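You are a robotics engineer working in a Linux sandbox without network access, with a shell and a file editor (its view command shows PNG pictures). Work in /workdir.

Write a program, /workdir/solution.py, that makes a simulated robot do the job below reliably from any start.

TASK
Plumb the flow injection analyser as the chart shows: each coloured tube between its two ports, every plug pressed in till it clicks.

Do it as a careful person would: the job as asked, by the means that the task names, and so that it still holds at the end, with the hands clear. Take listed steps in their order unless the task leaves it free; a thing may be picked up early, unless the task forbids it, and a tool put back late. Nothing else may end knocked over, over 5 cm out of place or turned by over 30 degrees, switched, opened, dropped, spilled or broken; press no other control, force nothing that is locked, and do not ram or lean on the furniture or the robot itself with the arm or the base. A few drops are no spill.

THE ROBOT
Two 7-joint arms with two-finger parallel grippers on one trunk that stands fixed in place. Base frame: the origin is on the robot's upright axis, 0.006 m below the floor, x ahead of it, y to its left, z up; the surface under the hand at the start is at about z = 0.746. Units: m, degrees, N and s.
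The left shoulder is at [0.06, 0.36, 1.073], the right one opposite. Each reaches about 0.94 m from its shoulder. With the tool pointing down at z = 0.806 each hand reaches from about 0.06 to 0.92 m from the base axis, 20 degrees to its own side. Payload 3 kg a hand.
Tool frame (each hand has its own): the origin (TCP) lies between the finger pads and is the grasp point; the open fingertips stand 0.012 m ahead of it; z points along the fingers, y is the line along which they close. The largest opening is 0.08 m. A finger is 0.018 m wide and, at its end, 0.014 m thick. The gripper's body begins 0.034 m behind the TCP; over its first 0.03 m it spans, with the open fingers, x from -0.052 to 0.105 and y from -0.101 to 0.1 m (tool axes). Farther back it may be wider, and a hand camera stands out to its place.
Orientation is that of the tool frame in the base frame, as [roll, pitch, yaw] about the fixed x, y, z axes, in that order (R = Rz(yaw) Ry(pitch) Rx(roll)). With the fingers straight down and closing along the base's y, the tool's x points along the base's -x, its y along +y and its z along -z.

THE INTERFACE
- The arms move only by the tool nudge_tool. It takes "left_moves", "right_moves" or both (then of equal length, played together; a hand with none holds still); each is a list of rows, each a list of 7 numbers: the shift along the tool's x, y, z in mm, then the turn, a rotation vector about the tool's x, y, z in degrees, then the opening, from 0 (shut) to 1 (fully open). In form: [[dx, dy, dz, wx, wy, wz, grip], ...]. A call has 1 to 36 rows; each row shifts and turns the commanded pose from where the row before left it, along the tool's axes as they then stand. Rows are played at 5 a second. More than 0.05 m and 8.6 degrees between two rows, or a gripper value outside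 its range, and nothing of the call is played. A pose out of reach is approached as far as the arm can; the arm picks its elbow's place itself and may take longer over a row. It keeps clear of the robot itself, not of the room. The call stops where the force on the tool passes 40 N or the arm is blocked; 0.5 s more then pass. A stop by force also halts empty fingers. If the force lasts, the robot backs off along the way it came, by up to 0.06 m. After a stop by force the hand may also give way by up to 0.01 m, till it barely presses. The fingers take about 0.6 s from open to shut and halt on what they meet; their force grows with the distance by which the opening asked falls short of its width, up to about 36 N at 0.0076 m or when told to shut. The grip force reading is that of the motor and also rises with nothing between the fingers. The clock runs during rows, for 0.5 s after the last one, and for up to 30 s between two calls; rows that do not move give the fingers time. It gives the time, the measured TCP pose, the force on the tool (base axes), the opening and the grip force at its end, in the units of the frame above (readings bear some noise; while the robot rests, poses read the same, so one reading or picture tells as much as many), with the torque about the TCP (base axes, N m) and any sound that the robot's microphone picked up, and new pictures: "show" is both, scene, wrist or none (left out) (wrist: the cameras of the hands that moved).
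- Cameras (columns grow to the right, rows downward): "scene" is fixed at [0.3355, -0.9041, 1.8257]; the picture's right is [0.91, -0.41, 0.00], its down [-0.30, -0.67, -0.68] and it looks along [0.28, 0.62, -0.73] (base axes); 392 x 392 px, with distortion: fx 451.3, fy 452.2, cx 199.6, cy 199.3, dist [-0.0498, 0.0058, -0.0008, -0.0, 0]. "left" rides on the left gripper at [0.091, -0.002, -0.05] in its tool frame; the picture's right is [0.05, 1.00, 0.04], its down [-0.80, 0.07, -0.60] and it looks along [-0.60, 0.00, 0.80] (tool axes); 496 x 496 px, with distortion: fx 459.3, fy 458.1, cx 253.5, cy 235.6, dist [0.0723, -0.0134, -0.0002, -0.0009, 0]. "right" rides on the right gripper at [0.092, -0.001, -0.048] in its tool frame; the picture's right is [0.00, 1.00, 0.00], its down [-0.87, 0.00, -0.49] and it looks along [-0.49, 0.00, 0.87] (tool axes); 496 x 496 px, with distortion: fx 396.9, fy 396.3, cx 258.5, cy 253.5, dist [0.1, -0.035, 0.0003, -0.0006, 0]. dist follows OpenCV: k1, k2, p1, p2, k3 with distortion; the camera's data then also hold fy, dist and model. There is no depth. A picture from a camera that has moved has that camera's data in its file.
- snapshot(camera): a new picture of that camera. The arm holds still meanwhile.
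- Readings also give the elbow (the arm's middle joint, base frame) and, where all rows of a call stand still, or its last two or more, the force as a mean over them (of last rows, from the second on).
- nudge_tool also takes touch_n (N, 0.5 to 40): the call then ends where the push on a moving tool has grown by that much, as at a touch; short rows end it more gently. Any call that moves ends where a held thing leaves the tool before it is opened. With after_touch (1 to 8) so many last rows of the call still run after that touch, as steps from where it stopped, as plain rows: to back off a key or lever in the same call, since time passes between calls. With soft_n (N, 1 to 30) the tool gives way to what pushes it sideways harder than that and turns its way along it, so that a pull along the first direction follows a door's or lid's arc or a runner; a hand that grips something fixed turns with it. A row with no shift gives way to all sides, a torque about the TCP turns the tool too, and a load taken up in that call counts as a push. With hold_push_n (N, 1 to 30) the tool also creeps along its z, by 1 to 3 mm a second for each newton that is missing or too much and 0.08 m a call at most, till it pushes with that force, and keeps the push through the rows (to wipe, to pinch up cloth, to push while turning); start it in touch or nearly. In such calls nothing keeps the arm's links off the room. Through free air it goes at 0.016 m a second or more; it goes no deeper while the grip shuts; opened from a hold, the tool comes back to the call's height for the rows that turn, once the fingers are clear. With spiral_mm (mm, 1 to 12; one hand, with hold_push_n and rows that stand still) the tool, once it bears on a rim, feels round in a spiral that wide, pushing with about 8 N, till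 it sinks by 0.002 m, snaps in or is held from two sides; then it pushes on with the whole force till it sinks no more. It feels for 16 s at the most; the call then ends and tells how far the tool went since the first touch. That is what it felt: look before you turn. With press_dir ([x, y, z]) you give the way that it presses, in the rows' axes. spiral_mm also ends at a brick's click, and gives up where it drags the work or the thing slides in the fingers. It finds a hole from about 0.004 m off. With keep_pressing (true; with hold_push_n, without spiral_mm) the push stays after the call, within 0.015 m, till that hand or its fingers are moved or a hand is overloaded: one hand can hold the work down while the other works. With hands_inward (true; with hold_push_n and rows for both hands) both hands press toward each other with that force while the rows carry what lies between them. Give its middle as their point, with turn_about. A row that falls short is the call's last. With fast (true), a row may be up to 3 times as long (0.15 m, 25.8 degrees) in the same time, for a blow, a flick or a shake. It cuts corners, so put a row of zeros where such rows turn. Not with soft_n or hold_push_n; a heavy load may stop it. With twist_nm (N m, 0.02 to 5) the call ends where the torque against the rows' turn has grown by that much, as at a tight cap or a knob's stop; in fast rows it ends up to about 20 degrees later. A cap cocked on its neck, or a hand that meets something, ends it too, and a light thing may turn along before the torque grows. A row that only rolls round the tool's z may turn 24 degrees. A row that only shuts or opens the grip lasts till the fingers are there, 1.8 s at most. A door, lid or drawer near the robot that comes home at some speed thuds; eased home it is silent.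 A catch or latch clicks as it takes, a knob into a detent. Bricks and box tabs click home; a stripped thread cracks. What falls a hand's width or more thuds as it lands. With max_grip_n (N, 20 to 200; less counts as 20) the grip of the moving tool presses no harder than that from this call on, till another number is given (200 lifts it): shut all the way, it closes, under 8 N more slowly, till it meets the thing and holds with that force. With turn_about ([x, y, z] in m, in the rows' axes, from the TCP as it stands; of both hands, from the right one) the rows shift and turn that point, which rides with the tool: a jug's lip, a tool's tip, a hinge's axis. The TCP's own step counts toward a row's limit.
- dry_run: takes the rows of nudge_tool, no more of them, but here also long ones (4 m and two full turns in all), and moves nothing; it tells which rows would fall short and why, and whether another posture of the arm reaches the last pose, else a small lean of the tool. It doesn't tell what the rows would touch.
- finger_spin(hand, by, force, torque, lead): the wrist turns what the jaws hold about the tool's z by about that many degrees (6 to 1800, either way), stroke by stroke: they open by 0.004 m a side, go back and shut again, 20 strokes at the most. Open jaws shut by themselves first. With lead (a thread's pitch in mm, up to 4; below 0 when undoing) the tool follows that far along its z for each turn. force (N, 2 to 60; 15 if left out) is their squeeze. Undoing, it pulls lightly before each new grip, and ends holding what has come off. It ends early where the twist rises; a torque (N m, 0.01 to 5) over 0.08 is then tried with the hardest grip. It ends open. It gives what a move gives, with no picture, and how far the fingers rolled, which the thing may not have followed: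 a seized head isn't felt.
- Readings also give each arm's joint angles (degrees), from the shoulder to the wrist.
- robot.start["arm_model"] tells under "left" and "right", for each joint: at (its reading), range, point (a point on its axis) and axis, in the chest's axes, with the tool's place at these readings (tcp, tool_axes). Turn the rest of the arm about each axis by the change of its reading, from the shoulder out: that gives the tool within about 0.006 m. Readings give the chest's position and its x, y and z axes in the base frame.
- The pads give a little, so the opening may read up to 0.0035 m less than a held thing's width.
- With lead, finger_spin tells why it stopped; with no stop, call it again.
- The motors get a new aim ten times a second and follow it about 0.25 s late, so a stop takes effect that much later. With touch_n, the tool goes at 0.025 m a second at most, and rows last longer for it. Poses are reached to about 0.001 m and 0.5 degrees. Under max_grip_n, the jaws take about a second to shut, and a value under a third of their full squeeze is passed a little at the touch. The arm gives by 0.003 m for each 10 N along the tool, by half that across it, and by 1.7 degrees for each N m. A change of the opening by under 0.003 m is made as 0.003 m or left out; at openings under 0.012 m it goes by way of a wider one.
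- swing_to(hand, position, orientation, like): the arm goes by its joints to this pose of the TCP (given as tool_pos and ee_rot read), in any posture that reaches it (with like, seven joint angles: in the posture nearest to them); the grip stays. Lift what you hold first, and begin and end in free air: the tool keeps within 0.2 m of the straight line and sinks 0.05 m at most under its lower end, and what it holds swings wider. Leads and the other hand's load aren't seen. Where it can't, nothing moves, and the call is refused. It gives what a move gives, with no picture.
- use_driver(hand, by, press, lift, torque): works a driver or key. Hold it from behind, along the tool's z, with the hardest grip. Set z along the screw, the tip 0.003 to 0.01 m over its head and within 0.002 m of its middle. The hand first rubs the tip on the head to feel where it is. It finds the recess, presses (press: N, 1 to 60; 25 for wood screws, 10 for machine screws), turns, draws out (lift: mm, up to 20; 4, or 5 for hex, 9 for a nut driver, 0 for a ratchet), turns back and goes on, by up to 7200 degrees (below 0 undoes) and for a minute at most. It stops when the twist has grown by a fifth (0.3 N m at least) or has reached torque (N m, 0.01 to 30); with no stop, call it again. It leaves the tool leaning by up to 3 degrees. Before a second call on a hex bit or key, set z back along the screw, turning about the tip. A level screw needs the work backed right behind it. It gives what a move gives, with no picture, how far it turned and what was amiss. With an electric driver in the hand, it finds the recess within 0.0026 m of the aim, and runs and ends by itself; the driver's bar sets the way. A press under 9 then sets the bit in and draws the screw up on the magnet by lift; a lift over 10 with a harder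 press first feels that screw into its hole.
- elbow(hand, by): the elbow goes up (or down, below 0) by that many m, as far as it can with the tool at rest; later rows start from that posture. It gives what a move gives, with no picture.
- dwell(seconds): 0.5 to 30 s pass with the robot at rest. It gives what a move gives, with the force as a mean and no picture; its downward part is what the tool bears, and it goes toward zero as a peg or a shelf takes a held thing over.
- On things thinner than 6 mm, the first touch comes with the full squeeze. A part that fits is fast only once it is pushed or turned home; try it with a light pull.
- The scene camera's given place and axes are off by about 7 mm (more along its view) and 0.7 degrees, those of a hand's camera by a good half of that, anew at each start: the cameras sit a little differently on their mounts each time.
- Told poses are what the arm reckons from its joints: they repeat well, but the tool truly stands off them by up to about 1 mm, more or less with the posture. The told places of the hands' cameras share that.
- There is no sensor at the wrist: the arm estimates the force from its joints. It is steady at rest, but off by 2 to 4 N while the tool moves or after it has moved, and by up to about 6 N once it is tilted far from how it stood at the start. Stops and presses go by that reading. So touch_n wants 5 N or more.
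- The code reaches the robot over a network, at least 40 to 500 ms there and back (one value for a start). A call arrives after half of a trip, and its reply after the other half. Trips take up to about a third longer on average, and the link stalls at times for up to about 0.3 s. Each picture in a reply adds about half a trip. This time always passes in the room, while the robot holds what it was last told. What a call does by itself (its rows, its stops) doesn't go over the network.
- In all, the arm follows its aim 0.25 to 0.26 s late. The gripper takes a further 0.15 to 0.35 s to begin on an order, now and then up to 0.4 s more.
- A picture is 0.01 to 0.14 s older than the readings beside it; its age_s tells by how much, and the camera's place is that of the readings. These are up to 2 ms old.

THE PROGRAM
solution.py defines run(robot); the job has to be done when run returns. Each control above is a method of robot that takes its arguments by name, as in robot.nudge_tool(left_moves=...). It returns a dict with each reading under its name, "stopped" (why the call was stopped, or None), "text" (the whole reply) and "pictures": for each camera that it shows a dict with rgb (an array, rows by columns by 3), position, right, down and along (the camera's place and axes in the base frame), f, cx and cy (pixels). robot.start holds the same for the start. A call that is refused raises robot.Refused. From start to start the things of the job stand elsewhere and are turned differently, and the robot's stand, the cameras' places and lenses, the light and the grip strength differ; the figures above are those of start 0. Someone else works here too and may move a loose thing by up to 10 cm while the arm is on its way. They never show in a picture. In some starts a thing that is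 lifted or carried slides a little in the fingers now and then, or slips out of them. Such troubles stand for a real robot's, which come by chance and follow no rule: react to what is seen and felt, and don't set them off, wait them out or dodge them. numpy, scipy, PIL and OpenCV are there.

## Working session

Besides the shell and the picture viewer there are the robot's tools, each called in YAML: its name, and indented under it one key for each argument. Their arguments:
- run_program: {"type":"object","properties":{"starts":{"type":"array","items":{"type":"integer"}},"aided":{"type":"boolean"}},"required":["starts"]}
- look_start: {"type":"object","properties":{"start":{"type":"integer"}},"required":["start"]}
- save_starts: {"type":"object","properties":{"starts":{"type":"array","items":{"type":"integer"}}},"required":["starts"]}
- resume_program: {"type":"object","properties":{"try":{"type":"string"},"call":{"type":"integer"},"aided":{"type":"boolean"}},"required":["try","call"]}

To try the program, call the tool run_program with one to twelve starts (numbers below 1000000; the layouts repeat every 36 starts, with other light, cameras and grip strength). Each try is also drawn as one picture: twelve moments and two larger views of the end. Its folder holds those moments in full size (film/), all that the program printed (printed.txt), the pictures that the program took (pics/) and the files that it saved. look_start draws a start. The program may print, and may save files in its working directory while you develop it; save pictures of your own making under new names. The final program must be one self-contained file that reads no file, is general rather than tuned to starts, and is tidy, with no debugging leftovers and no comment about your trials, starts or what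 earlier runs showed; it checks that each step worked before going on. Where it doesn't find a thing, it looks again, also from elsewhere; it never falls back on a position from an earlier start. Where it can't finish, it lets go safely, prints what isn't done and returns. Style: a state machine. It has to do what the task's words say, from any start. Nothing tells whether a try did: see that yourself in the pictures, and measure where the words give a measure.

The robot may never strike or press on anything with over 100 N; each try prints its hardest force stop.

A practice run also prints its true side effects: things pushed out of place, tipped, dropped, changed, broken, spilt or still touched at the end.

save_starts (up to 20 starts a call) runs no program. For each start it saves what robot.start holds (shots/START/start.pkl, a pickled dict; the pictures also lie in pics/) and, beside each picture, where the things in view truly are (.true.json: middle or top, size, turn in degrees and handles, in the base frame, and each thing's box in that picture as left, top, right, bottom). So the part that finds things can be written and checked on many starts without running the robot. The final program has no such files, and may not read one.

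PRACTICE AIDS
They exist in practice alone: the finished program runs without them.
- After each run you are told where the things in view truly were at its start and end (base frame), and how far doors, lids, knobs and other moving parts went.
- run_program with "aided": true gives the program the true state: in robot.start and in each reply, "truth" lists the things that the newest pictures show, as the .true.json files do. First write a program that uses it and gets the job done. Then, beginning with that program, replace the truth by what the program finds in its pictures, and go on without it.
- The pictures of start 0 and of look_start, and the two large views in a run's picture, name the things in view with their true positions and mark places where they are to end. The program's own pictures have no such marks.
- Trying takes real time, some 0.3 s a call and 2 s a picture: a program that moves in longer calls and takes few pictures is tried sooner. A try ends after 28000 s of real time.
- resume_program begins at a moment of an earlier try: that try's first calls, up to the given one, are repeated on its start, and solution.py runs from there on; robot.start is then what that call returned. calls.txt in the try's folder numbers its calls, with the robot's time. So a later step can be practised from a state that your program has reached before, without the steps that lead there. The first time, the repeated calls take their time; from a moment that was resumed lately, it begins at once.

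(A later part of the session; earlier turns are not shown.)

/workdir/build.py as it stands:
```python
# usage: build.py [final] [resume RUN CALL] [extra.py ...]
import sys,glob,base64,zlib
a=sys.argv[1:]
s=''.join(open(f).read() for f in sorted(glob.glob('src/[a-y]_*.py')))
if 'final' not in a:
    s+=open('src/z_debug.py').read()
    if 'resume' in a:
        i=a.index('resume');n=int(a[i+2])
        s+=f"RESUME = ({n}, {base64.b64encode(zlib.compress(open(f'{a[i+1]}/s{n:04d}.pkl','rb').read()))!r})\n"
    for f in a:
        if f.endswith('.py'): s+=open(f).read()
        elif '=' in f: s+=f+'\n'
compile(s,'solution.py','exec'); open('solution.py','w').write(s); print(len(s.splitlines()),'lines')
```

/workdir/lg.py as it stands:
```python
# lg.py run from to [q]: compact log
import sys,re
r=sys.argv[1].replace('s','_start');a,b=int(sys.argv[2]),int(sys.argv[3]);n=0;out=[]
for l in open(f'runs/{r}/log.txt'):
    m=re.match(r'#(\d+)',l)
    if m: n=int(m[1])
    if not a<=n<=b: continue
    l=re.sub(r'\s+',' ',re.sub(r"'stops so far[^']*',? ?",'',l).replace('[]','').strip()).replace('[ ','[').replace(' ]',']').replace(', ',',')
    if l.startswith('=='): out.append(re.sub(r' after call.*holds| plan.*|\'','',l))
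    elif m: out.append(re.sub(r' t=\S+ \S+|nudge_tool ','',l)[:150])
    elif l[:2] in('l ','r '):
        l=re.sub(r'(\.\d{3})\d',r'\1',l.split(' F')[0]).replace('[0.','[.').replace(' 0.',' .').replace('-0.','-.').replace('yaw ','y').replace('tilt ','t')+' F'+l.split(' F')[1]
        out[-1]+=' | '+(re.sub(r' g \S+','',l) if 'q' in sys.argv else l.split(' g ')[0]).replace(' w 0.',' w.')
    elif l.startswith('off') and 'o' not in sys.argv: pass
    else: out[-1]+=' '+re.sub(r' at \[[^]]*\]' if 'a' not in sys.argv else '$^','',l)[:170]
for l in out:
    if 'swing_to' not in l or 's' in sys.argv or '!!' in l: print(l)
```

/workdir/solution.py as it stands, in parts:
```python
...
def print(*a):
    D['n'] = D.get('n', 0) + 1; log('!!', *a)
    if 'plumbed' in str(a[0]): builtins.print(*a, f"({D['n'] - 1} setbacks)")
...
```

```bash
cd /workdir && cat src/d_plug.py
```

```text
# ---------------------------------------------------------------- plugs

# A plug's frame sits in the middle of its body, with z toward the tip.
BODY_RADIUS, BODY_HALF = 0.00675, 0.011
TIP_RADIUS, TIP_LENGTH = 0.0021, 0.009

Fit = namedtuple("Fit", "plug score scores")
SURE = 0.42  # the score from which a fit is believed
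BACK_TO_FRONT = -0.25  # the way_round from which a fit is taken to be reversed
UNSEEN = 0.25  # the score of a mark that a fit has moved out of sight
LYING, NEARBY, SWUNG = (0.0005, 0.0015, 0.0015, 3, 8), (0.003, 0.003, 0.003, 15, 15), (0.005, 0.005, 0.004, 8, 8)
WORK_AREA = np.array([(0.2, -0.75), (0.97, 0.75)])


def outline_marks():
    """Marks on a plug's outline: place along it, radius, angle round it, and which end (0: a side)."""
    tip = BODY_HALF + TIP_LENGTH
    marks = [(t, BODY_RADIUS, a, 0) for t in np.linspace(-0.85, 0.85, 8) * BODY_HALF for a in (0, 180)]
    marks += [(end * (BODY_HALF - 0.0001), BODY_RADIUS - 0.0002, a, end)
              for end in (-1, 1) for a in (20, 36, 50, 63, 117, 130, 144, 160)]
    marks += [(tip - t, TIP_RADIUS, a, 0) for t in (0.0015, 0.003, 0.006) for a in (0, 180)]
    marks += [(tip - 0.0002, TIP_RADIUS - 0.0004, a, 1) for a in (35, 70, 90, 110, 145)]
    return np.array(marks).T


MARKS = outline_marks()
ON_TIP = MARKS[1] <= TIP_RADIUS
FRONT_RIM, REAR_RIM = (MARKS[3] == 1) & ~ON_TIP, MARKS[3] == -1


class Witness:
    """Judges by one view how well a plug of one colour fits at given poses."""

    def __init__(self, view, palette, colour, scale):
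        self.view, self.scale, self.black = view, scale, colour == "black"
        self.rgb = rgb = cv2.GaussianBlur(view.rgb.astype(np.float32), (0, 0), 0.7)
        like = palette.likeness(rgb, colour, np.median(rgb))
        self.image = np.dstack([like, np.log(rgb + 12.0)])

    def blobs(self, distance):
        """A picture that is bright where there is a patch of the colour as thick as a plug this far away."""
        size = BODY_RADIUS * self.view.focal[0] / distance
        like = self.image[..., 0]
        return cv2.GaussianBlur(like, (0, 0), 0.7 * size) - cv2.GaussianBlur(like, (0, 0), 2.2 * size)

    def outline(self, middles, axes, marks=MARKS):
        """For each pose, the marks' places and their outward directions across the line of sight."""
        along, radius, angle, end = marks[:, :, None]
        axes = axes[:, None]
        cores = middles[:, None] + axes * along * self.scale
        sight = unit(cores - self.view.eye.p)
        facing = (sight * axes).sum(-1, keepdims=True)
        side, away, ahead = unit(np.cross(axes, sight)), unit(sight - facing * axes), unit(axes - facing * sight)
        cos, sin = np.cos(np.radians(angle)), np.sin(np.radians(angle)) * end
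        places = cores + radius * self.scale * (cos * side - sin * np.sign(facing) * away)
        return places, unit(cos * (np.abs(facing) + 0.05) * side + sin * ahead)

    def weights(self, middle, axis):
        """Which marks can be judged: those in the picture and neither behind a hand nor behind the plug."""
        places, outward = (part[0] for part in self.outline(middle[None], axis[None]))
        eye, face = self.view.eye.p, middle + BODY_HALF * self.scale * axis
        seen = self.view.shows(places, 3.0)
        if (face - eye) @ axis > 0:
            on_face = eye + (places - eye) * ((face - eye) @ axis / ((places - eye) @ axis))[:, None]
            seen &= ~ON_TIP | (norm(on_face - face) > BODY_RADIUS * self.scale + 0.001)
        for body in self.view.bodies:
            seen &= ~body.hides(eye, places - 0.001 * outward)
            if self.black:
                seen &= ON_TIP | ~body.hides(eye, eye + 1.5 * (places + 0.001 * outward - eye), PADS)
        return seen.astype(float)

    def across(self, places, outward, blur, rim=0.0, on_tip=ON_TIP):
        """The likeness inside and outside each mark, and how brightness and tint change across it."""
        blur = max(blur, 1.3 * norm(places[0, 0] - self.view.eye.p) / self.view.focal[0])
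        inner, outer = (self.view.sample(places + outward * np.where(on_tip, way * min(blur, 0.0016), by)[:, None],
                                         self.image) for way, by in ((-1, -blur - rim), (1, blur)))
        change = outer[..., 1:] - inner[..., 1:]
        contrast = change.mean(-1)
        return inner, outer, contrast, 2 * norm(change - contrast[..., None])

    def on_body(self, inner, outer, contrast, tint):
        if self.black:
            return np.tanh((np.maximum(contrast, -0.5 * contrast) + tint) / 0.35) * (0.3 + 0.7 * inner[..., 0])
        return inner[..., 0] - outer[..., 0]

    def near_rim(self, middles, axes, face, blur, rim=0.0):
        """The scores of a face's marks if that face is so glossy that the colour ends at its near rim."""
        places, inward = self.outline(middles, axes, MARKS[:, face] * np.c_[[1, 1, -1, 1]])
        return self.on_body(*self.across(places, -inward, blur, rim, ON_TIP[face]))

    def judge(self, middles, axes, blur):
        """For each pose and mark, how much the picture changes across the outline as it should."""
        inner, outer, contrast, tint = self.across(*self.outline(middles, axes), blur)
        tip = (1 - inner[..., 0]) * np.maximum(np.tanh(np.abs(contrast) / 0.35), outer[..., 0])
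        if self.black:
            light = inner[..., 1:].mean(-1)
            paler = np.clip((light - light[:, ~ON_TIP].mean(1, keepdims=True) - 0.15) / 0.45, 0, 1)
            tip = paler * np.tanh(np.abs(contrast) / 0.25) * 1.3 - 0.3
        return np.where(ON_TIP, tip, self.on_body(inner, outer, contrast, tint))

    def tail(self, plug):
        """How well a thin line of the colour shows, up to 1, that leaves the rear of a plug at this pose."""
        boot = plug.backed(BODY_HALF * self.scale + 0.004).p
        strip = level_grid((0.004, 0.019), (-0.0035, 0.004), 0.0, 0.0035)
        fan = np.array([strip.reshape(-1, 3) @ turn(UP, angle) for angle in range(-72, 73, 4)])
        seen = self.view.sample(Pose(boot, frame(boot - self.view.eye.p, -plug.R[:, 2])).out(fan), self.image)
        seen = seen.reshape(len(fan), *strip.shape[:2], -1)
        marked = -seen[..., 1:].mean(-1) / 0.3 if self.black else seen[..., 0]
        ridge = np.clip(marked[..., 1] - marked[..., ::2].max(-1), 0, seen[..., 1, 0])
        return float(ridge.mean(1).max())

    def screened(self, place):
        """Whether a part of the robot could pass for the plug at this place."""
        ray = self.view.eye.p + np.outer(np.arange(0.06, 0.9, 0.005), unit(place - self.view.eye.p))
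        return self.black and any(body.clearance(np.pad(ray, ((0, 0), (0, 1)))) < 0 for body in self.view.bodies)

    def pixels(self, plug):
        return self.view.project(self.outline(plug.p[None], plug.R[None, :, 2])[0][0])

    def edges(self, plug, reach):
        """For each mark, the picture's edge within `reach` pixels: its place, its normal and its weight."""
        places, outward = (part[0] for part in self.outline(plug.p[None], plug.R[None, :, 2]))
        pixels = self.view.project(places)
        normals = unit(self.view.project(places + 0.0005 * outward) - pixels)
        offsets = np.arange(-60, 61) / 10
        lines = np.clip(pixels[:, None] + offsets[:, None] * normals[:, None], -10, 2000).astype(np.float32)
        profiles = cv2.remap(self.rgb, lines[..., 0], lines[..., 1], cv2.INTER_CUBIC, borderMode=cv2.BORDER_REPLICATE)
        slopes = norm(ndimage.gaussian_filter1d(profiles, 3, axis=1, order=1)) * 10
        crests = slopes * (slopes == ndimage.maximum_filter1d(slopes, 9, axis=1))
        crests = crests / (crests + 8) * np.exp(-(offsets / reach) ** 2)
        weights = crests.max(1) * self.weights(plug.p, plug.R[:, 2])
        return pixels + offsets[crests.argmax(1), None] * normals, normals, weights


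class GlossWitness(Witness):
    """For a black plug seen from behind, supposing that its rear face mirrors a light."""

    def judge(self, middles, axes, blur):
        scores = super().judge(middles, axes, blur)
        scores[:, REAR_RIM] = self.near_rim(middles, axes, REAR_RIM, min(blur, 0.0012))
        return scores


class AirWitness(Witness):
    """For a hanging plug, whose front face may mirror the floor."""

    def on_body(self, inner, outer, contrast, tint):
        if self.black:
            return super().on_body(inner, outer, contrast, tint)
        edge = np.tanh((np.maximum(contrast, -0.5 * contrast) + tint) / 0.35)
        return 0.7 * inner[..., 0] + 0.3 * edge * np.tanh(4 * inner[..., 0]) - 1.1 * outer[..., 0]

    def judge(self, middles, axes, blur):
        if self.black:
            return super().judge(middles, axes, blur)
        inner, outer, contrast, tint = self.across(*self.outline(middles, axes), blur, 0.0005)
        tip = (1 - inner[..., 0]) * np.maximum(np.tanh((np.abs(contrast) + tint) / 0.25), 0.8 * outer[..., 0])
        scores = np.where(ON_TIP, tip, self.on_body(inner, outer, contrast, tint))
        mirrored = self.near_rim(middles, axes, FRONT_RIM, blur, 0.0005)
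        scores[:, FRONT_RIM] = np.maximum(scores[:, FRONT_RIM], 0.9 * mirrored)
        return scores


def way_round(witnesses, plug):
    """Near 1 if these views show the tube at the plug's rear, near -1 if they show it at the other end."""
    return np.mean([witness.tail(plug) - witness.tail(plug.turned(EX, 180)) for witness in witnesses])


def fit_plug(witnesses, guess, spread, seeds=1):
    """The plug's pose that suits the views best, searched round a guess.

    `spread` tells how unsure the guess is: along its x, y and z, and in its lean toward x and y.
    Where the views disagree a little, as the arms do, the first one is trusted.
    """
    rng = np.random.default_rng(0)
    spread = np.array([*spread[:3], *np.radians(spread[3:]), 0.0007])
    grain = np.array([1, 1, 1, 1 / BODY_HALF, 1 / BODY_HALF, 1]) / spread
    sights = [guess.p - witness.view.eye.p for witness in witnesses]
    slacks = unit(np.cross(sights[0], sights))
    expected = max(sum(witness.weights(guess.p, guess.R[:, 2]).sum() for witness in witnesses), 15.0)

    def poses(u):
        by = np.atleast_2d(u) * spread
        return guess.out(by[:, :3]), unit(np.column_stack([by[:, 3:5], np.ones(len(by))])) @ guess.R.T, by[:, 5:]

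    def judge(u, about, blur):
        (middle,), (axis,), _ = poses(about)
        middles, axes, loose = poses(u)
        weights = [witness.weights(middle, axis) for witness in witnesses]
        sums = np.array([witness.judge(middles + loose * slack, axes, blur) @ weight
                         for witness, slack, weight in zip(witnesses, slacks, weights)])
        counts = np.sum(weights, axis=1)
        hidden = max(expected - counts.sum(), 0.0)
        doubt = (0.004 * u * u + np.maximum(np.abs(u) - 3.5, 0) ** 2).sum(-1)
        return (sums.sum(0) + UNSEEN * hidden) / (counts.sum() + hidden) - doubt, sums / np.maximum(counts, 10)[:, None]

    def refine(mean):
        cover = np.diag(np.minimum(0.003 * grain, 1.0) ** 2)
        for blur in np.geomspace(0.003, 0.0001, 16):
            u = rng.multivariate_normal(mean, cover, 160)
            best = u[np.argsort(judge(u, mean, blur)[0])[-20:]]
            cover = 0.3 * cover + 0.8 * (best - mean).T @ (best - mean) / len(best)
            mean = best.mean(0)
        (score,), scores = judge(mean, mean, 0.0008)
        (middle,), (axis,), _ = poses(mean)
        return Fit(Pose(middle, frame(axis, guess.R[:, 0])), float(score), scores[:, 0])

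    starts = [np.zeros(6)]
    if seeds > 1:
        u = rng.normal(size=(1500 * seeds, 6)) * [1, 1, 1, 0.6, 0.6, 0]
        u = u[np.argsort(-judge(u, starts[0], 0.004)[0])]
        while len(starts) < seeds and len(u):
            starts.append(u[0])
            u = u[norm((u - u[0]) / grain) > 0.01]
    return max(map(refine, starts), key=lambda fit: fit.score)


def sharpen(witnesses, plug, slack):
    """Sets a roughly fitted plug on the pictures' edges; the later views may be off by about `slack`."""
    def posed(x):
        return Pose(plug.out(0.002 * x[:3]), frame(plug.R @ [0.1 * x[3], 0.1 * x[4], 1.0], plug.R[:, 0]))

    def misses(x):
        out = [x]
        for later, witness, (pixels, normals, weights) in zip(range(len(edges)), witnesses, edges):
            seen = witness.pixels(posed(x).shifted(slack * x[5:8] * bool(later)))
            out.append((((seen - pixels) * normals).sum(1) + 0.2 * x[8 + later]) * weights / 0.4)
        return np.concatenate(out)

    x = np.zeros(8 + len(witnesses))
    for reach in (4.0, 2.5, 1.5):
        edges = [witness.edges(posed(x), reach) for witness in witnesses]
        x = least_squares(misses, x, loss="cauchy", f_scale=reach / 1.5, max_nfev=20).x
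    return posed(x)


def locate(witnesses, guess, spreads, slack):
    """Fits a plug closely round a guess; if that fits badly, farther round it."""
    fit = fit_plug(witnesses, guess, spreads[0])
    if fit.score < 0.6:
        fit = max(fit, fit_plug(witnesses, guess, spreads[1], 4), key=lambda other: other.score + 0.14 * (other is fit))
    return fit._replace(plug=sharpen(witnesses, fit.plug, slack))


def find_lying(witness, panel, screens, decoys):
    """The plugs of the witness's colour that lie on the table or on the panel, the surest first.

    Places behind the screens and near the decoys are passed over.
    """
    view, scale = witness.view, witness.scale
    spots = peaks(witness.blobs(view.eye.p[2] - panel.table), 0.18, 11)
    if not len(spots):
        return []
    low, high = (view.onto(spots[:, ::-1], z + BODY_RADIUS * scale) for z in (panel.table, panel.z))
    places = np.where(panel.covers(high)[:, None], high, low)
    usable = np.all((places[:, :2] > WORK_AREA[0]) & (places[:, :2] < WORK_AREA[1]), axis=1)
    usable &= cdist(places, np.reshape(decoys, (-1, 3))).min(1, initial=1.0) > 0.05
    for body in (*view.bodies, *screens):
        usable &= ~body.hides(view.eye.p, places)
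    shifts = level_grid((-0.008, 0.009), (-0.008, 0.009), 0.0, 0.002).reshape(-1, 3)
    shifts, axes = map(np.array, zip(*itertools.product(shifts, map(heading, range(0, 360, 12)))))
    guesses = []
    for place in places[usable]:
        scores = witness.judge(place + shifts, axes, 0.002).mean(1)
        guesses.append((scores.max(), place + shifts[scores.argmax()], axes[scores.argmax()]))
    found = []
    for _, place, axis in sorted(guesses, key=lambda guess: -guess[0])[:5]:
        fit = max((fit_plug([witness], Pose(place, frame(way * axis, UP)), LYING) for way in (1, -1)),
                  key=lambda fit: fit.score + 0.005 * len(trace_tube(witness, fit.plug, 0.05)))
        tube = len(trace_tube(witness, fit.plug, 0.1))
        if fit.score > SURE and tube > 1 and all(norm(fit.plug.p - known.plug.p) > 0.01 for known in found):
            found.append(fit._replace(score=fit.score + 0.015 * tube))
    found.sort(key=lambda fit: -fit.score)
    return [fit for fit in found if norm(fit.plug.p - found[0].plug.p) < 0.23 and fit.score > found[0].score - 0.3][:2]


def find_hanging(witnesses, holder, hang):
    """The plug, lying any way, that these views show in the air under the holder's fingers; or None.

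    One with a tube at its rear is preferred, one that points down, and one that is low, as far as the tube can hang.
    """
    rng = np.random.default_rng(0)
    layers = [level_grid((-0.12, 0.12), (-0.12, 0.12), z, 0.004) for z in np.arange(-0.27, -0.03, 0.004)]
    grid = holder + np.array(layers)
    flat = grid.reshape(len(grid), -1, 3)
    likely = np.min([witness.view.sample(flat, witness.blobs(norm(holder - 0.16 * UP - witness.view.eye.p)))
                     * witness.view.shows(flat) for witness in witnesses], axis=0).reshape(grid.shape[:3])
    likely *= norm(grid - holder) > 0.06

    def in_the_open(place):
        return (all(witness.view.shows(place, 25) for witness in witnesses)
                and not all(witness.screened(place) for witness in witnesses))

    def merit(fit):
        drop = min(holder[2] - fit.plug.p[2], hang)
        return fit.score + 0.5 * way_round(witnesses, fit.plug) + 3 * drop - 0.06 * fit.plug.R[2, 2]

    guesses = []
    spots = [spot for spot in map(tuple, peaks(likely, 0.1, 5)) if in_the_open(grid[spot])]
    for spot in sorted(spots, key=lambda spot: -likely[spot])[:20]:
        places, axes = grid[spot] + 0.003 * rng.normal(size=(2500, 3)), unit(rng.normal(size=(2500, 3)) - 0.5 * UP)
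        scores = sum(witness.judge(places, axes, 0.0025).mean(1) for witness in witnesses)
        guesses.append((scores.max(), places[scores.argmax()], axes[scores.argmax()]))
    fits = [fit_plug(witnesses, Pose(place, frame(way * axis, EX)), NEARBY)
            for _, place, axis in sorted(guesses, key=lambda guess: -guess[0])[:4] for way in (1, -1)]
    fits = [fit for fit in fits if fit.score > SURE and norm(fit.plug.p - holder) > 0.05 and in_the_open(fit.plug.p)]
    return max(fits, key=merit, default=None)


def find_crossing(witnesses, port, plug):
    """The level direction in which to push away a tube that these views show between port and plug; or None."""
    disc = level_grid((-0.009, 0.01), (-0.009, 0.01), 0.0, 0.001)
    heights = np.arange(0.0015, max(plug.p[2] - BODY_HALF - port[2], 0.005), 0.001)
    space = port + disc[norm(disc) < BODY_RADIUS + 0.002] + np.outer(heights, UP)[:, None]
    filled = np.ones(space.shape[:2], bool)
    for witness in witnesses:
        held = cv2.convexHull(np.int32(witness.pixels(plug)[~ON_TIP].round()))
        beside = cv2.fillConvexPoly(witness.image[..., 0].copy(), held, 0)
        filled &= (witness.view.sample(space, beside) > 0.5) & witness.view.shows(space)
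    if filled.sum() < 15:
        return None
    offsets = (space[filled] - port)[:, :2]
    across = np.linalg.eigh(np.cov(offsets.T))[1][:, 0]
    return bearing(across * np.copysign(1, across @ offsets.mean(0)))


def trace_tube(witness, plug, length):
    """Poses along the lying tube from this plug on, 5 mm apart, as far as it shows."""
    place, way = plug.backed(BODY_HALF + 0.006).p, bearing(-plug.R[:, 2])
    lowest = plug.p[2] - BODY_RADIUS + 0.0018
    ahead = np.array([0.003, 0.006, 0.009, 0.012])[:, None]
    poses = []
    while 0.005 * len(poses) < length:
        ways = way + np.arange(-36, 37, 3)
        lines = place + ahead * np.array([heading(way) for way in ways])[:, None]
        seen = witness.view.sample(lines, witness.image)[..., 0].mean(1)
        seen -= seen.min()
        if seen.max() < 0.1 or not witness.view.shows(lines).all():
            break
        way = np.average(ways, weights=seen ** 4)
        place = place + 0.005 * heading(way) - UP * min(0.0007, place[2] - lowest)
        poses.append(Pose(place, frame(-heading(way), UP)))
    return poses
```

```bash
cd /workdir && cat mf.py | head -60; ls runs/028_start66/pics | head -40
```

```text
# mf.py size cols run:fit ...
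from off import *
sz,cols=int(sys.argv[1]),int(sys.argv[2]);ims=[];zoom=float(os.environ.get('Z',1))
for a in sys.argv[3:]:
    if ':' in a: r,a=a.split(':'); run='runs/'+r.replace('s','_start');F=U(run+'/fits.pkl');st=state_of(run)
    x=F[int(a)]
    for w,sc in zip(witnesses(run,x,st),x['fit'].scores):
        p=x['fit'].plug;ims.append(label(draw(w,p,sz,zoom*max(12,0.026*w.view.focal[0]/norm(p.p-w.view.eye.p)),[x['guess']]*('G' in os.environ)),f"{r}:{a} {x['state']} v{w.view.n}{w.view.hand[0]} {sc:.2f}"))
save(tile(ims,cols))
000_left.json
000_left.png
000_right.json
000_right.png
000_scene.json
000_scene.png
002_left.json
002_left.png
003_right.json
003_right.png
006_left.json
006_left.png
011_left.json
011_left.png
014_left.json
014_left.png
017_right.json
017_right.png
019_right.json
019_right.png
023_right.json
023_right.png
026_right.json
026_right.png
030_left.json
030_left.png
031_right.json
031_right.png
034_left.json
034_left.png
035_right.json
035_right.png
038_right.json
038_right.png
062_right.json
062_right.png
067_right.json
067_right.png
081_left.json
081_left.png
```

```bash
cd /workdir && python lg.py 028s66 36 52 | cut -c1-330; cat hv.py; ls runs/028_start66/pics/*.png | sed -n 20,34p
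```

```text
#36 1 | r [.818 -.346 .760] y209 t.2 F[1.4,-0.6,0.5] w.05
#37 1 | r [.818 -.346 .760] y209 t.2 F[1.4,-0.5,0.4] w.042
#38 1 | r [.818 -.346 .760] y209 t.2 F[1.4,-0.7,0.3] w.0341
#39 dwell 0 {'seconds': 2.0}
#40 1 | r [.818 -.346 .760] y209 t.2 F[1.3,-0.6,0.5] w.0391
#41 1 | r [.818 -.346 .760] y209 t.2 F[1.3,-0.7,0.4] w.0461
#42 1 | r [.818 -.346 .760] y209 t.2 F[1.3,-0.6,0.4] w.0601 CROWDED blue 0.034
#43 8 | r [.818 -.347 .821] y209 t.4 F[0.1,-0.2,-0.2] w.0601
#44 7 | l [.499 .359 1.114] y-40 t.4 F[-2.9,-2.8,-1.1] w.08 | r [.818 -.347 .945] y208 t.4 F[0.4,0.3,-0.2] w.08
#45 17 | l [.499 .359 1.114] y-40 t.3 F[-3.1,-2.0,-1.5] w.08 | r [.818 -.377 .986] y100 t13.3 F[-0.4,0.8,0.7] w.08
#47 look right fit2 lying v[47] 1.11 [0.82] d=[0. 0. 0.] lean=[-0. -0.] tilt 87.1 TRUE err [-1.4 0.2 0.5] tilt 90 fit3 lying v[47] 0.99 [0.7] d=[0. 0. 0.] lean=[0. 0.] tilt 86.2 TRUE err [-0.6 0.7 0.2] tilt 90
#48 20 | r [.781 -.367 .934] y-33 t.1 F[-0.1,-0.6,1.3] w.0254
#50 7 | r [.780 -.366 .801] y-33 t.1 F[0.5,0.7,0.6] w.0254
#51 look right
#52 6 {'touch_n': 12} | r [.781 -.367 .762] y-33 t.4 F[0.5,0.2,1.4] w.0254
# hv.py run fit... : whole views of hang fits, truth in green, fit in red
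exec(open('off.py').read())
run='runs/'+sys.argv[1].replace('s','_start');F=U(run+'/fits.pkl');st=state_of(run);ims=[]
for i in map(int,sys.argv[2:]):
    x=F[i]
    for w in witnesses(run,x,st):
        im=w.view.rgb.copy() if not os.environ.get('LIKE') else np.ascontiguousarray(np.dstack([w.image[...,0]*255]*3).astype(np.uint8))
        for t in w.view.truth or []:
            if t['name'].startswith(x['colour']+' l'): cv2.circle(im,tuple(np.clip(w.view.project(np.array(t['centre'])),-999,999).astype(int).tolist()),32,(0,255,0),1)
        cv2.circle(im,tuple(np.clip(w.view.project(x['fit'].plug.p),-999,999).astype(int).tolist()),26,(255,0,0),1)
        ims.append(label(cv2.resize(im,(400,400),interpolation=cv2.INTER_AREA),f'{i} v{w.view.n}'))
save(tile(ims,4))
runs/028_start66/pics/081_left.png
runs/028_start66/pics/083_left.png
runs/028_start66/pics/087_left.png
runs/028_start66/pics/089_left.png
runs/028_start66/pics/1007_right.png
runs/028_start66/pics/1010_right.png
runs/028_start66/pics/1011_left.png
runs/028_start66/pics/1037_right.png
runs/028_start66/pics/103_left.png
runs/028_start66/pics/1040_right.png
runs/028_start66/pics/1049_right.png
runs/028_start66/pics/1052_right.png
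runs/028_start66/pics/1053_left.png
runs/028_start66/pics/105_left.png
runs/028_start66/pics/1083_left.png
```

```bash
cd /workdir && python hv.py 028s66 4 6 8 && ls v/a.png
```

```text
v/a.png
```

View /workdir/v/a.png

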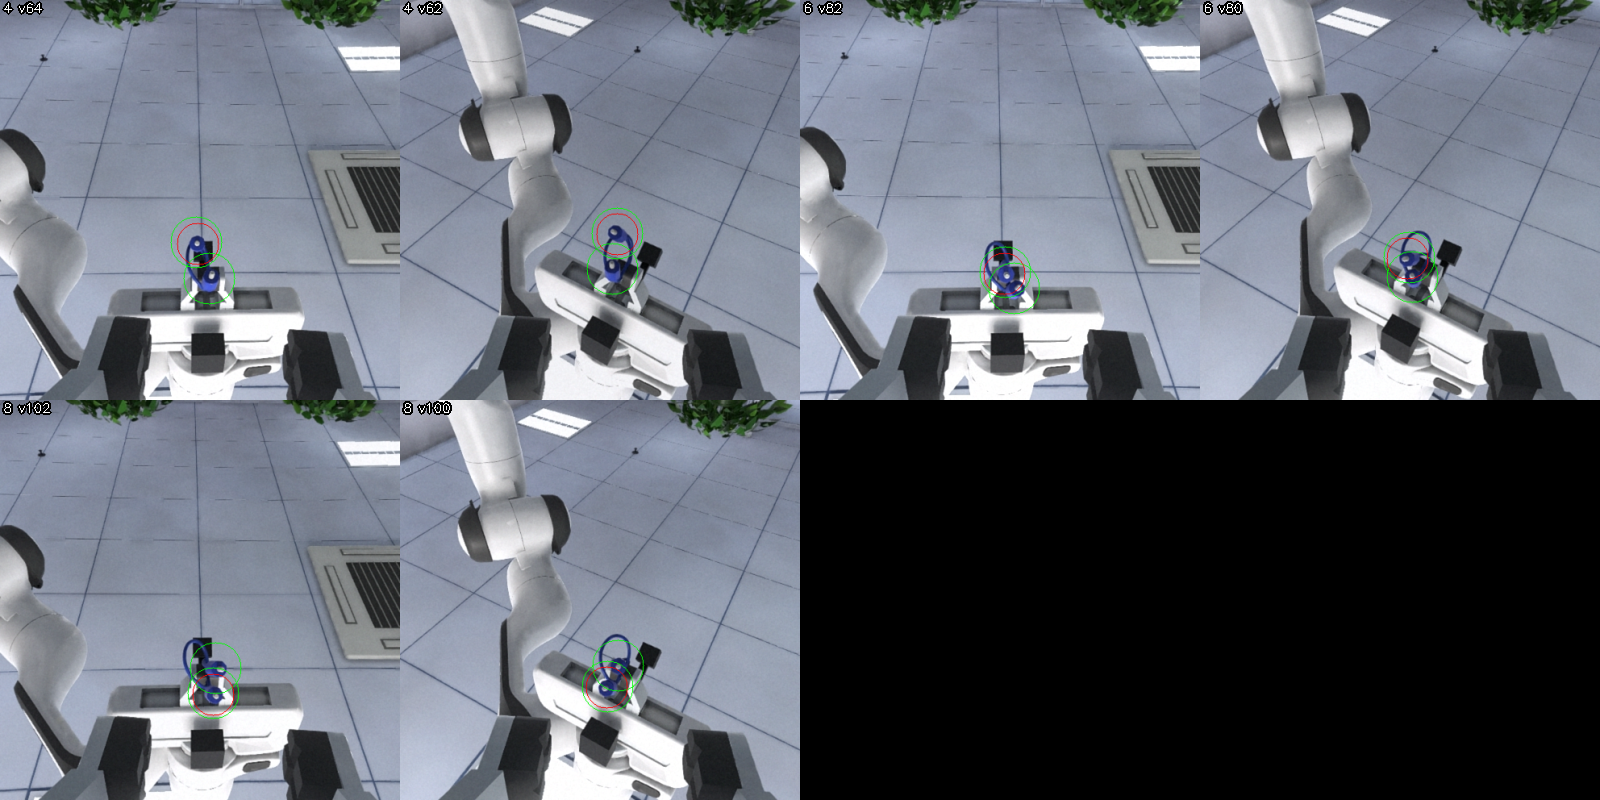

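```bash
cd /workdir && python build.py final && awk 'length>120' solution.py | wc -l && (python -m pyflakes solution.py 2>&1 | head) ; python - <<'E'
import ast,re,collections
s=open('/workdir/solution.py').read()
t=ast.parse(s)
words=collections.Counter(re.findall(r'[A-Za-z_]\w*',s))
names=set()
for n in ast.walk(t):
    if isinstance(n,(ast.FunctionDef,ast.ClassDef)): names.add(n.name)
    elif isinstance(n,ast.Name) and isinstance(n.ctx,ast.Store): names.add(n.id)
    elif isinstance(n,ast.Attribute) and isinstance(n.ctx,ast.Store): names.add(n.attr)
    elif isinstance(n,ast.arg): names.add(n.arg)
    elif isinstance(n,ast.alias): names.add((n.asname or n.name).split('.')[0])
print([n for n in names if words[n]<2])
# unused locals
for f in ast.walk(t):
    if isinstance(f,ast.FunctionDef):
        st={n.id for n in ast.walk(f) if isinstance(n,ast.Name) and isinstance(n.ctx,ast.Store)}|{a.arg for a in f.args.args}
        ld={n.id for n in ast.walk(f) if isinstance(n,ast.Name) and isinstance(n.ctx,ast.Load)}
        u=st-ld-{'_','self'}
        if u: print(f.name,u)
E
grep -n -i -E "truth|pickle|open\(|debug|imwrite|save|trial|start [0-9]|earlier" solution.py; cp solution.py old/solution_029.py; rm -rf old/src_029; cp -r src old/src_029
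```

```text
2153 lines
0
python3.13: No module named pyflakes
[]
7:miss only leads back to an earlier state.
702:    def in_the_open(place):
711:    spots = [spot for spot in map(tuple, peaks(likely, 0.1, 5)) if in_the_open(grid[spot])]
718:    fits = [fit for fit in fits if fit.score > SURE and norm(fit.plug.p - holder) > 0.05 and in_the_open(fit.plug.p)]
```

```bash
cd /workdir && cat src/a_base.py src/b_panel.py src/c_colour.py
```

```text
"""Plumbs the flow injection analyser as its chart shows.

The plugs lie flat and the ports face up, so the two hands work together. The
helper takes a plug by its front and offers it; the fitter takes it from behind,
in line with its fingers, and presses it home. A state machine (class Job) picks
each step from what the hands hold and from what is seated, so that a slip or a
miss only leads back to an earlier state.

Lengths are in metres and angles in degrees.
"""
import contextlib
import functools
import itertools
from collections import Counter, namedtuple

import cv2
import numpy as np
from scipy import ndimage
from scipy.optimize import least_squares, linear_sum_assignment
from scipy.spatial import cKDTree
from scipy.spatial.distance import cdist
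from scipy.spatial.transform import Rotation

# ---------------------------------------------------------------- geometry

EX, EY, UP = np.eye(3)
HANDS = ("left", "right")
SIDE = {"left": 1.0, "right": -1.0}
OTHER = {"left": "right", "right": "left"}


def unit(v):
    v = np.asarray(v, float)
    return v / np.maximum(np.linalg.norm(v, axis=-1, keepdims=True), 1e-12)


def norm(v):
    return np.linalg.norm(v, axis=-1)


def turn(axis, degrees):
    return Rotation.from_rotvec(unit(axis) * np.radians(degrees)).as_matrix()


def heading(degrees):
    return np.array([np.cos(np.radians(degrees)), np.sin(np.radians(degrees)), 0.0])


def bearing(v):
    return float(np.degrees(np.arctan2(v[1], v[0])))


def wrap(degrees):
    return (degrees + 180.0) % 360.0 - 180.0


def angle_between(a, b):
    return float(np.degrees(np.arccos(np.clip(unit(a) @ unit(b), -1.0, 1.0))))


def frame(z, x):
    """Axes with this z, and with x as near to the given one as can be."""
    z = unit(z)
    x = unit(x - z * (x @ z))
    return np.column_stack([x, np.cross(z, x), z])


def fingers_down(yaw, tilt=0.0):
    """Tool axes whose camera faces along `yaw`; `tilt` swings the fingers that way."""
    return turn(UP, yaw) @ np.diag([-1.0, 1.0, -1.0]) @ turn(EY, -tilt)


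class Pose(namedtuple("Pose", "p R")):
    """A place p with axes R (as columns)."""

    def out(self, points):
        return np.asarray(points) @ self.R.T + self.p

    def into(self, points):
        return (np.asarray(points) - self.p) @ self.R

    def shifted(self, by):
        return Pose(self.p + by, self.R)

    def backed(self, by):
        return Pose(self.p - self.R[:, 2] * by, self.R)

    def at_height(self, z):
        return Pose(np.array([self.p[0], self.p[1], z]), self.R)

    def turned(self, axis, degrees):
        """Turned about one of its own axes."""
        return Pose(self.p, self.R @ turn(axis, degrees))

    def then(self, local):
        return Pose(self.out(local.p), self.R @ local.R)

    def inverse(self):
        return Pose(-self.p @ self.R, self.R.T)

    def step_to(self, other):
        """The shift in mm and the turn that lead to the other pose, in this one's axes."""
        spin = Rotation.from_matrix(self.R.T @ other.R).as_rotvec(degrees=True)
        return np.concatenate([1000 * self.into(other.p), spin])


# ---------------------------------------------------------------- cameras


class View:
    """A picture with its camera model; `fix` corrects the camera's mount; `bodies` are the arms then."""

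    def __init__(self, picture, hand, fix, bodies=()):
        self.rgb = np.ascontiguousarray(picture["rgb"])
        self.hand, self.bodies = hand, bodies
        self.focal = np.array([picture["f"], picture.get("fy", picture["f"])], float)
        self.middle = np.array([picture["cx"], picture["cy"]], float)
        self.dist = np.array(picture.get("dist", np.zeros(5)), float)
        axes = np.column_stack([picture["right"], picture["down"], picture["along"]])
        self.told = Pose(np.array(picture["position"], float), Rotation.from_matrix(axes).as_matrix())
        self.correct(fix)

    def correct(self, fix):
        self.eye = Pose(self.told.out(fix[:3]), self.told.R @ Rotation.from_rotvec(fix[3:]).as_matrix())

    def project(self, points):
        local = self.eye.into(points)
        depth = np.maximum(local[..., 2], 1e-4)
        x, y = local[..., 0] / depth, local[..., 1] / depth
        k1, k2, p1, p2 = self.dist[:4]
        r2 = np.minimum(x * x + y * y, 1.5)
        gain = 1.0 + k1 * r2 + k2 * r2 * r2
        xc, yc = np.clip(x, -1.0, 1.0), np.clip(y, -1.0, 1.0)
        u = x * gain + 2 * p1 * xc * yc + p2 * (r2 + 2 * xc * xc)
        v = y * gain + p1 * (r2 + 2 * yc * yc) + 2 * p2 * xc * yc
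        return np.stack([u, v], -1) * self.focal + self.middle

    def shows(self, points, margin=2.0):
        uv = self.project(points)
        size = np.array(self.rgb.shape[1::-1])
        return np.all((uv > margin) & (uv < size - 1 - margin), -1)

    def rays(self, pixels):
        flat = ((np.asarray(pixels, float) - self.middle) / self.focal).reshape(-1, 1, 2)
        flat = cv2.undistortPoints(flat, np.eye(3), self.dist).reshape(-1, 2)
        return unit(np.column_stack([flat, np.ones(len(flat))]) @ self.eye.R.T)

    def onto(self, pixels, z):
        """Where these pixels' rays meet the level plane at height z."""
        rays = self.rays(pixels)
        return self.eye.p + rays * ((z - self.eye.p[2]) / np.minimum(rays[:, 2:], -1e-3))

    def sample(self, points, image=None):
        """The image's values at a 2-D array of points in space."""
        uv = np.clip(self.project(points), -10, 2000).astype(np.float32)
        image = self.rgb.astype(np.float32) if image is None else image
        return cv2.remap(image, uv[..., 0], uv[..., 1], cv2.INTER_LINEAR, borderMode=cv2.BORDER_REPLICATE)


def level_grid(x_range, y_range, z, step):
    x, y = np.meshgrid(np.arange(*x_range, step), np.arange(*y_range, step), indexing="ij")
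    return np.stack([x, y, np.full_like(x, z)], -1)


def peaks(score, floor, size):
    return np.argwhere((score == ndimage.maximum_filter(score, size)) & (score > floor))


# ---------------------------------------------------------------- the analyser

# Ports as (column, row): PUMP is column 0, and row 0 is at the back.
PORTS = [(c, r) for c in range(5) for r in range(3) if (c, r) != (3, 2)]
PORT_PITCH = np.array([0.05, 0.07])
RING_RADIUS, BORE_RADIUS = 0.009, 0.0025
TABLE_GUESS = 0.74
PANEL_HALF, PANEL_HEIGHT = np.array([0.085, 0.18]), 0.046


class Panel:
    """The analyser's top. Its frame sits on the middle port, x to the back, y to PUMP."""

    def __init__(self, values):
        self.values = np.array(values, float)
        self.yaw = float(values[3])
        self.pose = Pose(self.values[:3], turn(UP, self.yaw))
        self.pitch = self.values[4:6]
        self.scale = float(self.pitch[1] / PORT_PITCH[1])
        self.z = float(values[2])
        self.table = self.z - PANEL_HEIGHT * self.scale

    def port(self, port):
        return self.pose.out([(1 - port[1]) * self.pitch[0], (2 - port[0]) * self.pitch[1], 0.0])

    def covers(self, points):
        return np.all(np.abs(self.pose.into(points)[..., :2]) < PANEL_HALF * self.scale, axis=-1)


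def ring_match(view, grid, step, scale):
    """How much each point of a level grid looks like the middle of a port."""
    half = int(round(0.0112 / step))
    radius = np.hypot(*np.mgrid[-half:half + 1, -half:half + 1]) * step / scale
    ring = 0.2 * np.tanh((radius - RING_RADIUS) / 0.0007) + 0.22 * np.tanh((radius - BORE_RADIUS) / 0.0007)
    grey = np.pad(view.sample(grid).mean(-1), half, mode="edge")
    return cv2.matchTemplate(grey, ring.astype(np.float32), cv2.TM_CCOEFF_NORMED)


def find_rings(view, grid, scale):
    """The places on this level grid, of 1 mm steps, at which a ring shows."""
    return [grid[i, j] for i, j in peaks(ring_match(view, grid, 0.001, scale) * view.shows(grid, 8), 0.68, 15)]


def fit_pattern(marks, pitch, slack):
    """Lays the pattern of ports over these marks in a level plane; None if it doesn't fit."""
    if len(marks) < len(PORTS) - 1:
        return None
    tree = cKDTree(marks)
    cells = np.array([[1 - r, 2 - c, 0] for c, r in PORTS]) * [*pitch, 0]
    best, best_score = None, len(PORTS) - 2.0
    for a, b in itertools.permutations(marks, 2):
        yaw = wrap(bearing(b - a) - 90.0)
        scale = norm(b - a) / (3 * pitch[1])
        if not 0.8 < scale < 1.12 or abs(yaw) > 80:
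            continue
        turned = cells @ turn(UP, yaw).T * scale
        origins = a - turned
        scores = np.clip(1 - (tree.query(origins[:, None] + turned)[0] / slack) ** 2, 0, 1).sum(1)
        if scores.max() > best_score:
            best, best_score = Panel([*origins[scores.argmax()], yaw, *pitch * scale]), scores.max()
    return best


def find_panel(views, z):
    """The analyser's top, from the rings that show at about this height; or None."""
    grid = level_grid((0.35, 0.95), (-0.45, 0.5), z, 0.001)
    return fit_pattern([ring for view in views for ring in find_rings(view, grid, 0.95)], PORT_PITCH, 0.012)


def sight_port(view, place, scale, reach=0.004, floor=0.85):
    """The middle of the ring that shows near this place, or None."""
    step = 0.0004
    if not view.shows(place + 0.011 * np.array([EX, -EX, EY, -EY])).all():
        return None
    span = (-reach - 0.012, reach + 0.012)
    grid = place + level_grid(span, span, 0.0, step)
    score = ring_match(view, grid, step, scale)
    i, j = np.unravel_index(np.argmax(score * (norm(grid - place) < reach)), score.shape)
    if score[i, j] < floor or score[i, j] < score[i - 1:i + 2, j - 1:j + 2].max(initial=2.0 * (i * j == 0)):
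        return None
    shift = [(a - c) / (2 * min(a - 2 * b + c, -1e-9)) for a, b, c in (score[i - 1:i + 2, j], score[i, j - 1:j + 2])]
    return grid[i, j] + step * np.array([*shift, 0.0])


def shows_empty(view, place, scale):
    """Whether a port's dark bore shows. From straight above a seated plug looks much alike, so that doesn't count."""
    middle = sight_port(view, place, scale, 0.008, 0.88)
    if middle is None or angle_between(view.eye.p - place, UP) < 12:
        return False
    circle = np.array([heading(angle) for angle in range(0, 360, 20)])
    bore, ring = view.sample(middle + np.multiply.outer([0.0008, 0.005], circle)).mean(-1)
    return bore.mean() < 0.7 * np.percentile(ring, 20)


def track(view, panel, ports):
    """The panel as it now stands, judged by these free ports; the same one unless it has clearly moved."""
    grid = panel.pose.out(level_grid((-0.17, 0.17), (-0.26, 0.26), 0.0, 0.001))
    rings = [sight_port(view, ring, panel.scale) for ring in find_rings(view, grid, panel.scale)]
    rings = np.reshape([ring for ring in rings if ring is not None], (-1, 3))
    places = np.reshape([panel.port(port) for port in ports], (-1, 3))

    def matches(shift):
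        return np.nonzero(cdist(rings, places + shift) < 0.009)

    shifts = [np.zeros(3), *(rings[:, None] - places).reshape(-1, 3)]
    seen, known = matches(max(shifts, key=lambda shift: len(matches(shift)[0]) - min(norm(shift) / 0.02, 1.5)))
    now, was = rings[seen], places[known]
    if norm(now - was).max(initial=0.0) < 0.0015:
        return panel
    a, b = was - was.mean(0), now - now.mean(0)
    turned = np.degrees(np.cross(a, b)[:, 2].sum() / (np.sum(a * a) + 0.02 ** 2))
    middle = now.mean(0) + turn(UP, turned) @ (panel.pose.p - was.mean(0))
    return Panel([*middle, panel.yaw + turned, *panel.pitch])


def anchor(view, panel, ports):
    """Shifts a view so that the first of these ports that it shows lies where it belongs; False if none shows."""
    for port in ports:
        sighted = sight_port(view, panel.port(port), panel.scale, RING_RADIUS)
        if sighted is not None:
            view.eye = view.eye.shifted(panel.port(port) - sighted)
            return True
    return False


def calibrate(views, panel):
    """Solves for the panel and both cameras' mounts together from all sighted ports.

    Gives the panel, the mounts' corrections and the mean miss in pixels.
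    """
    sightings = []
    for view in views:
        seen = {port: sight_port(view, panel.port(port), panel.scale, 0.018, 0.75) for port in PORTS}
        seen = {port: view.project(place) for port, place in seen.items() if place is not None}
        if seen:
            sightings.append((view, list(seen), np.array(list(seen.values()))))
    spread = np.tile([0.003, 0.003, 0.008, 0.006, 0.006, 0.006], 2)

    def unpack(x):
        return Panel(x[:6]), dict(zip(HANDS, (x[6:18] * spread).reshape(2, 6)))

    def misses(x):
        guess, fixes = unpack(x)
        out = []
        for (view, ports, pixels), slack in zip(sightings, x[18:].reshape(-1, 3)):
            view.correct(fixes[view.hand])
            places = np.array([guess.port(port) for port in ports]) + slack * 0.0003
            out.append((view.project(places) - pixels).ravel())
        return np.concatenate(out)

    start = np.concatenate([panel.values, np.zeros(12 + 3 * len(sightings))])
    x = least_squares(lambda x: np.concatenate([misses(x) / 0.15, x[6:]]), start,
                      loss="soft_l1", f_scale=2.5, x_scale="jac", max_nfev=40).x
    return (*unpack(x), float(np.abs(misses(x)).mean()))


# ---------------------------------------------------------------- colours and the chart

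# Hue, how far the hue may stray, and saturation, under white light.
TINTS = {
    "red": (1, 12, 0.7),
    "orange": (21, 12, 0.78),
    "yellow": (45, 13, 0.8),
    "green": (139, 40, 0.6),
    "blue": (228, 20, 0.68),
    "purple": (263, 22, 0.58),
}
COLOURS = (*TINTS, "black")


def chroma(rgb):
    """Colour without brightness, as a complex number: mixes of two colours lie on a line."""
    return rgb @ np.exp(2j * np.pi * np.arange(3) / 3) / (rgb.sum(-1) + 0.03)


class Palette:
    """How one camera shows the tubes' colours; learnt from the panel and the table."""

    def __init__(self, views, panel):
        top = panel.pose.out(level_grid((-0.07, 0.07), (-0.15, 0.15), 0.0, 0.003))
        table = level_grid((0.3, 0.85), (-0.55, 0.55), panel.table, 0.01)
        white, ground = (np.concatenate([view.sample(grid)[view.shows(grid)] for view in views])
                         for grid in (top, table))
        self.white = np.percentile(white, 60, axis=0)
        self.ground = chroma(np.median(ground[ground.mean(1) < 0.75 * self.white.mean()], 0) / self.white)

    def likeness(self, rgb, colour, level):
        """0 to 1 for each pixel; black is judged against the brightness `level`."""
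        rgb = np.asarray(rgb, np.float32)
        away = chroma(rgb / self.white) - self.ground
        if colour == "black":
            dark = np.clip((0.95 - rgb.mean(-1) / level) / 0.35, 0, 1)
            return (dark * np.clip((0.16 - np.abs(away)) / 0.05, 0, 1)).astype(np.float32)
        hue, stray, saturation = TINTS[colour]
        pure = cv2.cvtColor(np.float32([[[hue, saturation, 0.7]]]), cv2.COLOR_HSV2RGB)[0, 0]
        share = away / (chroma(pure) - self.ground)
        same_hue = 1 / (1 + (np.degrees(np.angle(share)) / stray) ** 6)
        return (np.clip((np.abs(share) - 0.15) / 0.5, 0, 1) * same_hue).astype(np.float32)


CHART_PITCH = np.array([0.066, 0.08])
CHART_HALF = np.array([0.16, 0.217, 0.004])
CHART_SLOPE, CHART_MIDDLE = 60.0, 0.137


def chart_pose(middle, yaw):
    """The chart's frame: like the panel's, but raised by the chart's slope."""
    return Pose(np.array(middle, float), turn(UP, yaw) @ turn(EY, -CHART_SLOPE))


def read_chart(view, palette, panel):
    """Gives each colour's two ports and the chart's pose and half size; None if this view won't do."""
    step = 0.002
    plane = chart_pose([0.97, 0.0, panel.table + CHART_MIDDLE], 0.0)
    grid = level_grid((-0.2, 0.2), (-0.45, 0.45), 0.0, step)
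    shade = view.sample(plane.out(grid)).min(-1)
    disc = np.tanh((np.hypot(*np.mgrid[-9:10, -9:10]) * step - 0.0115) / step).astype(np.float32)
    score = cv2.matchTemplate(np.pad(shade, 9, mode="edge"), disc, cv2.TM_CCOEFF_NORMED)
    dots = np.array([grid[i, j] for i, j in peaks(score * view.shows(plane.out(grid), 5), 0.6, 15)])
    pattern = fit_pattern(dots, CHART_PITCH, 0.03)
    if pattern is None:
        return None
    miss, index = cKDTree(dots).query([pattern.port(port) for port in PORTS])
    dots = plane.out(dots[index])
    around = level_grid((-0.003, 0.004), (-0.003, 0.004), 0.0, 0.003).reshape(-1, 3) @ plane.R.T
    inks = view.sample(dots[:, None] + around).mean(1) / palette.white
    hue, saturation, value = cv2.cvtColor(np.float32([inks]), cv2.COLOR_RGB2HSV)[0].T
    unlike = [np.abs(wrap(hue - tint[0])) + 90 * (saturation * value < 0.15) for tint in TINTS.values()]
    unlike = np.repeat([*unlike, 200 * saturation * value], 2, axis=0)
    slots, chosen = linear_sum_assignment(unlike)
    if miss.max() > 0.025 or unlike[slots, chosen].max() > 25:
        return None
    links = {colour: (PORTS[chosen[2 * i]], PORTS[chosen[2 * i + 1]]) for i, colour in enumerate(COLOURS)}
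    pattern = Panel([0, 0, 0, 0, *CHART_PITCH])
    printed = np.array([pattern.port(port) for port in PORTS])

    def standing(x):
        return chart_pose([x[0], x[1], panel.table + CHART_MIDDLE * x[3]], x[2])

    x = least_squares(lambda x: (view.project(standing(x).out(printed * x[3])) - view.project(dots)).ravel(),
                      [*plane.p[:2], 0.0, 1.0]).x
    return links, standing(x), CHART_HALF * x[3]
```

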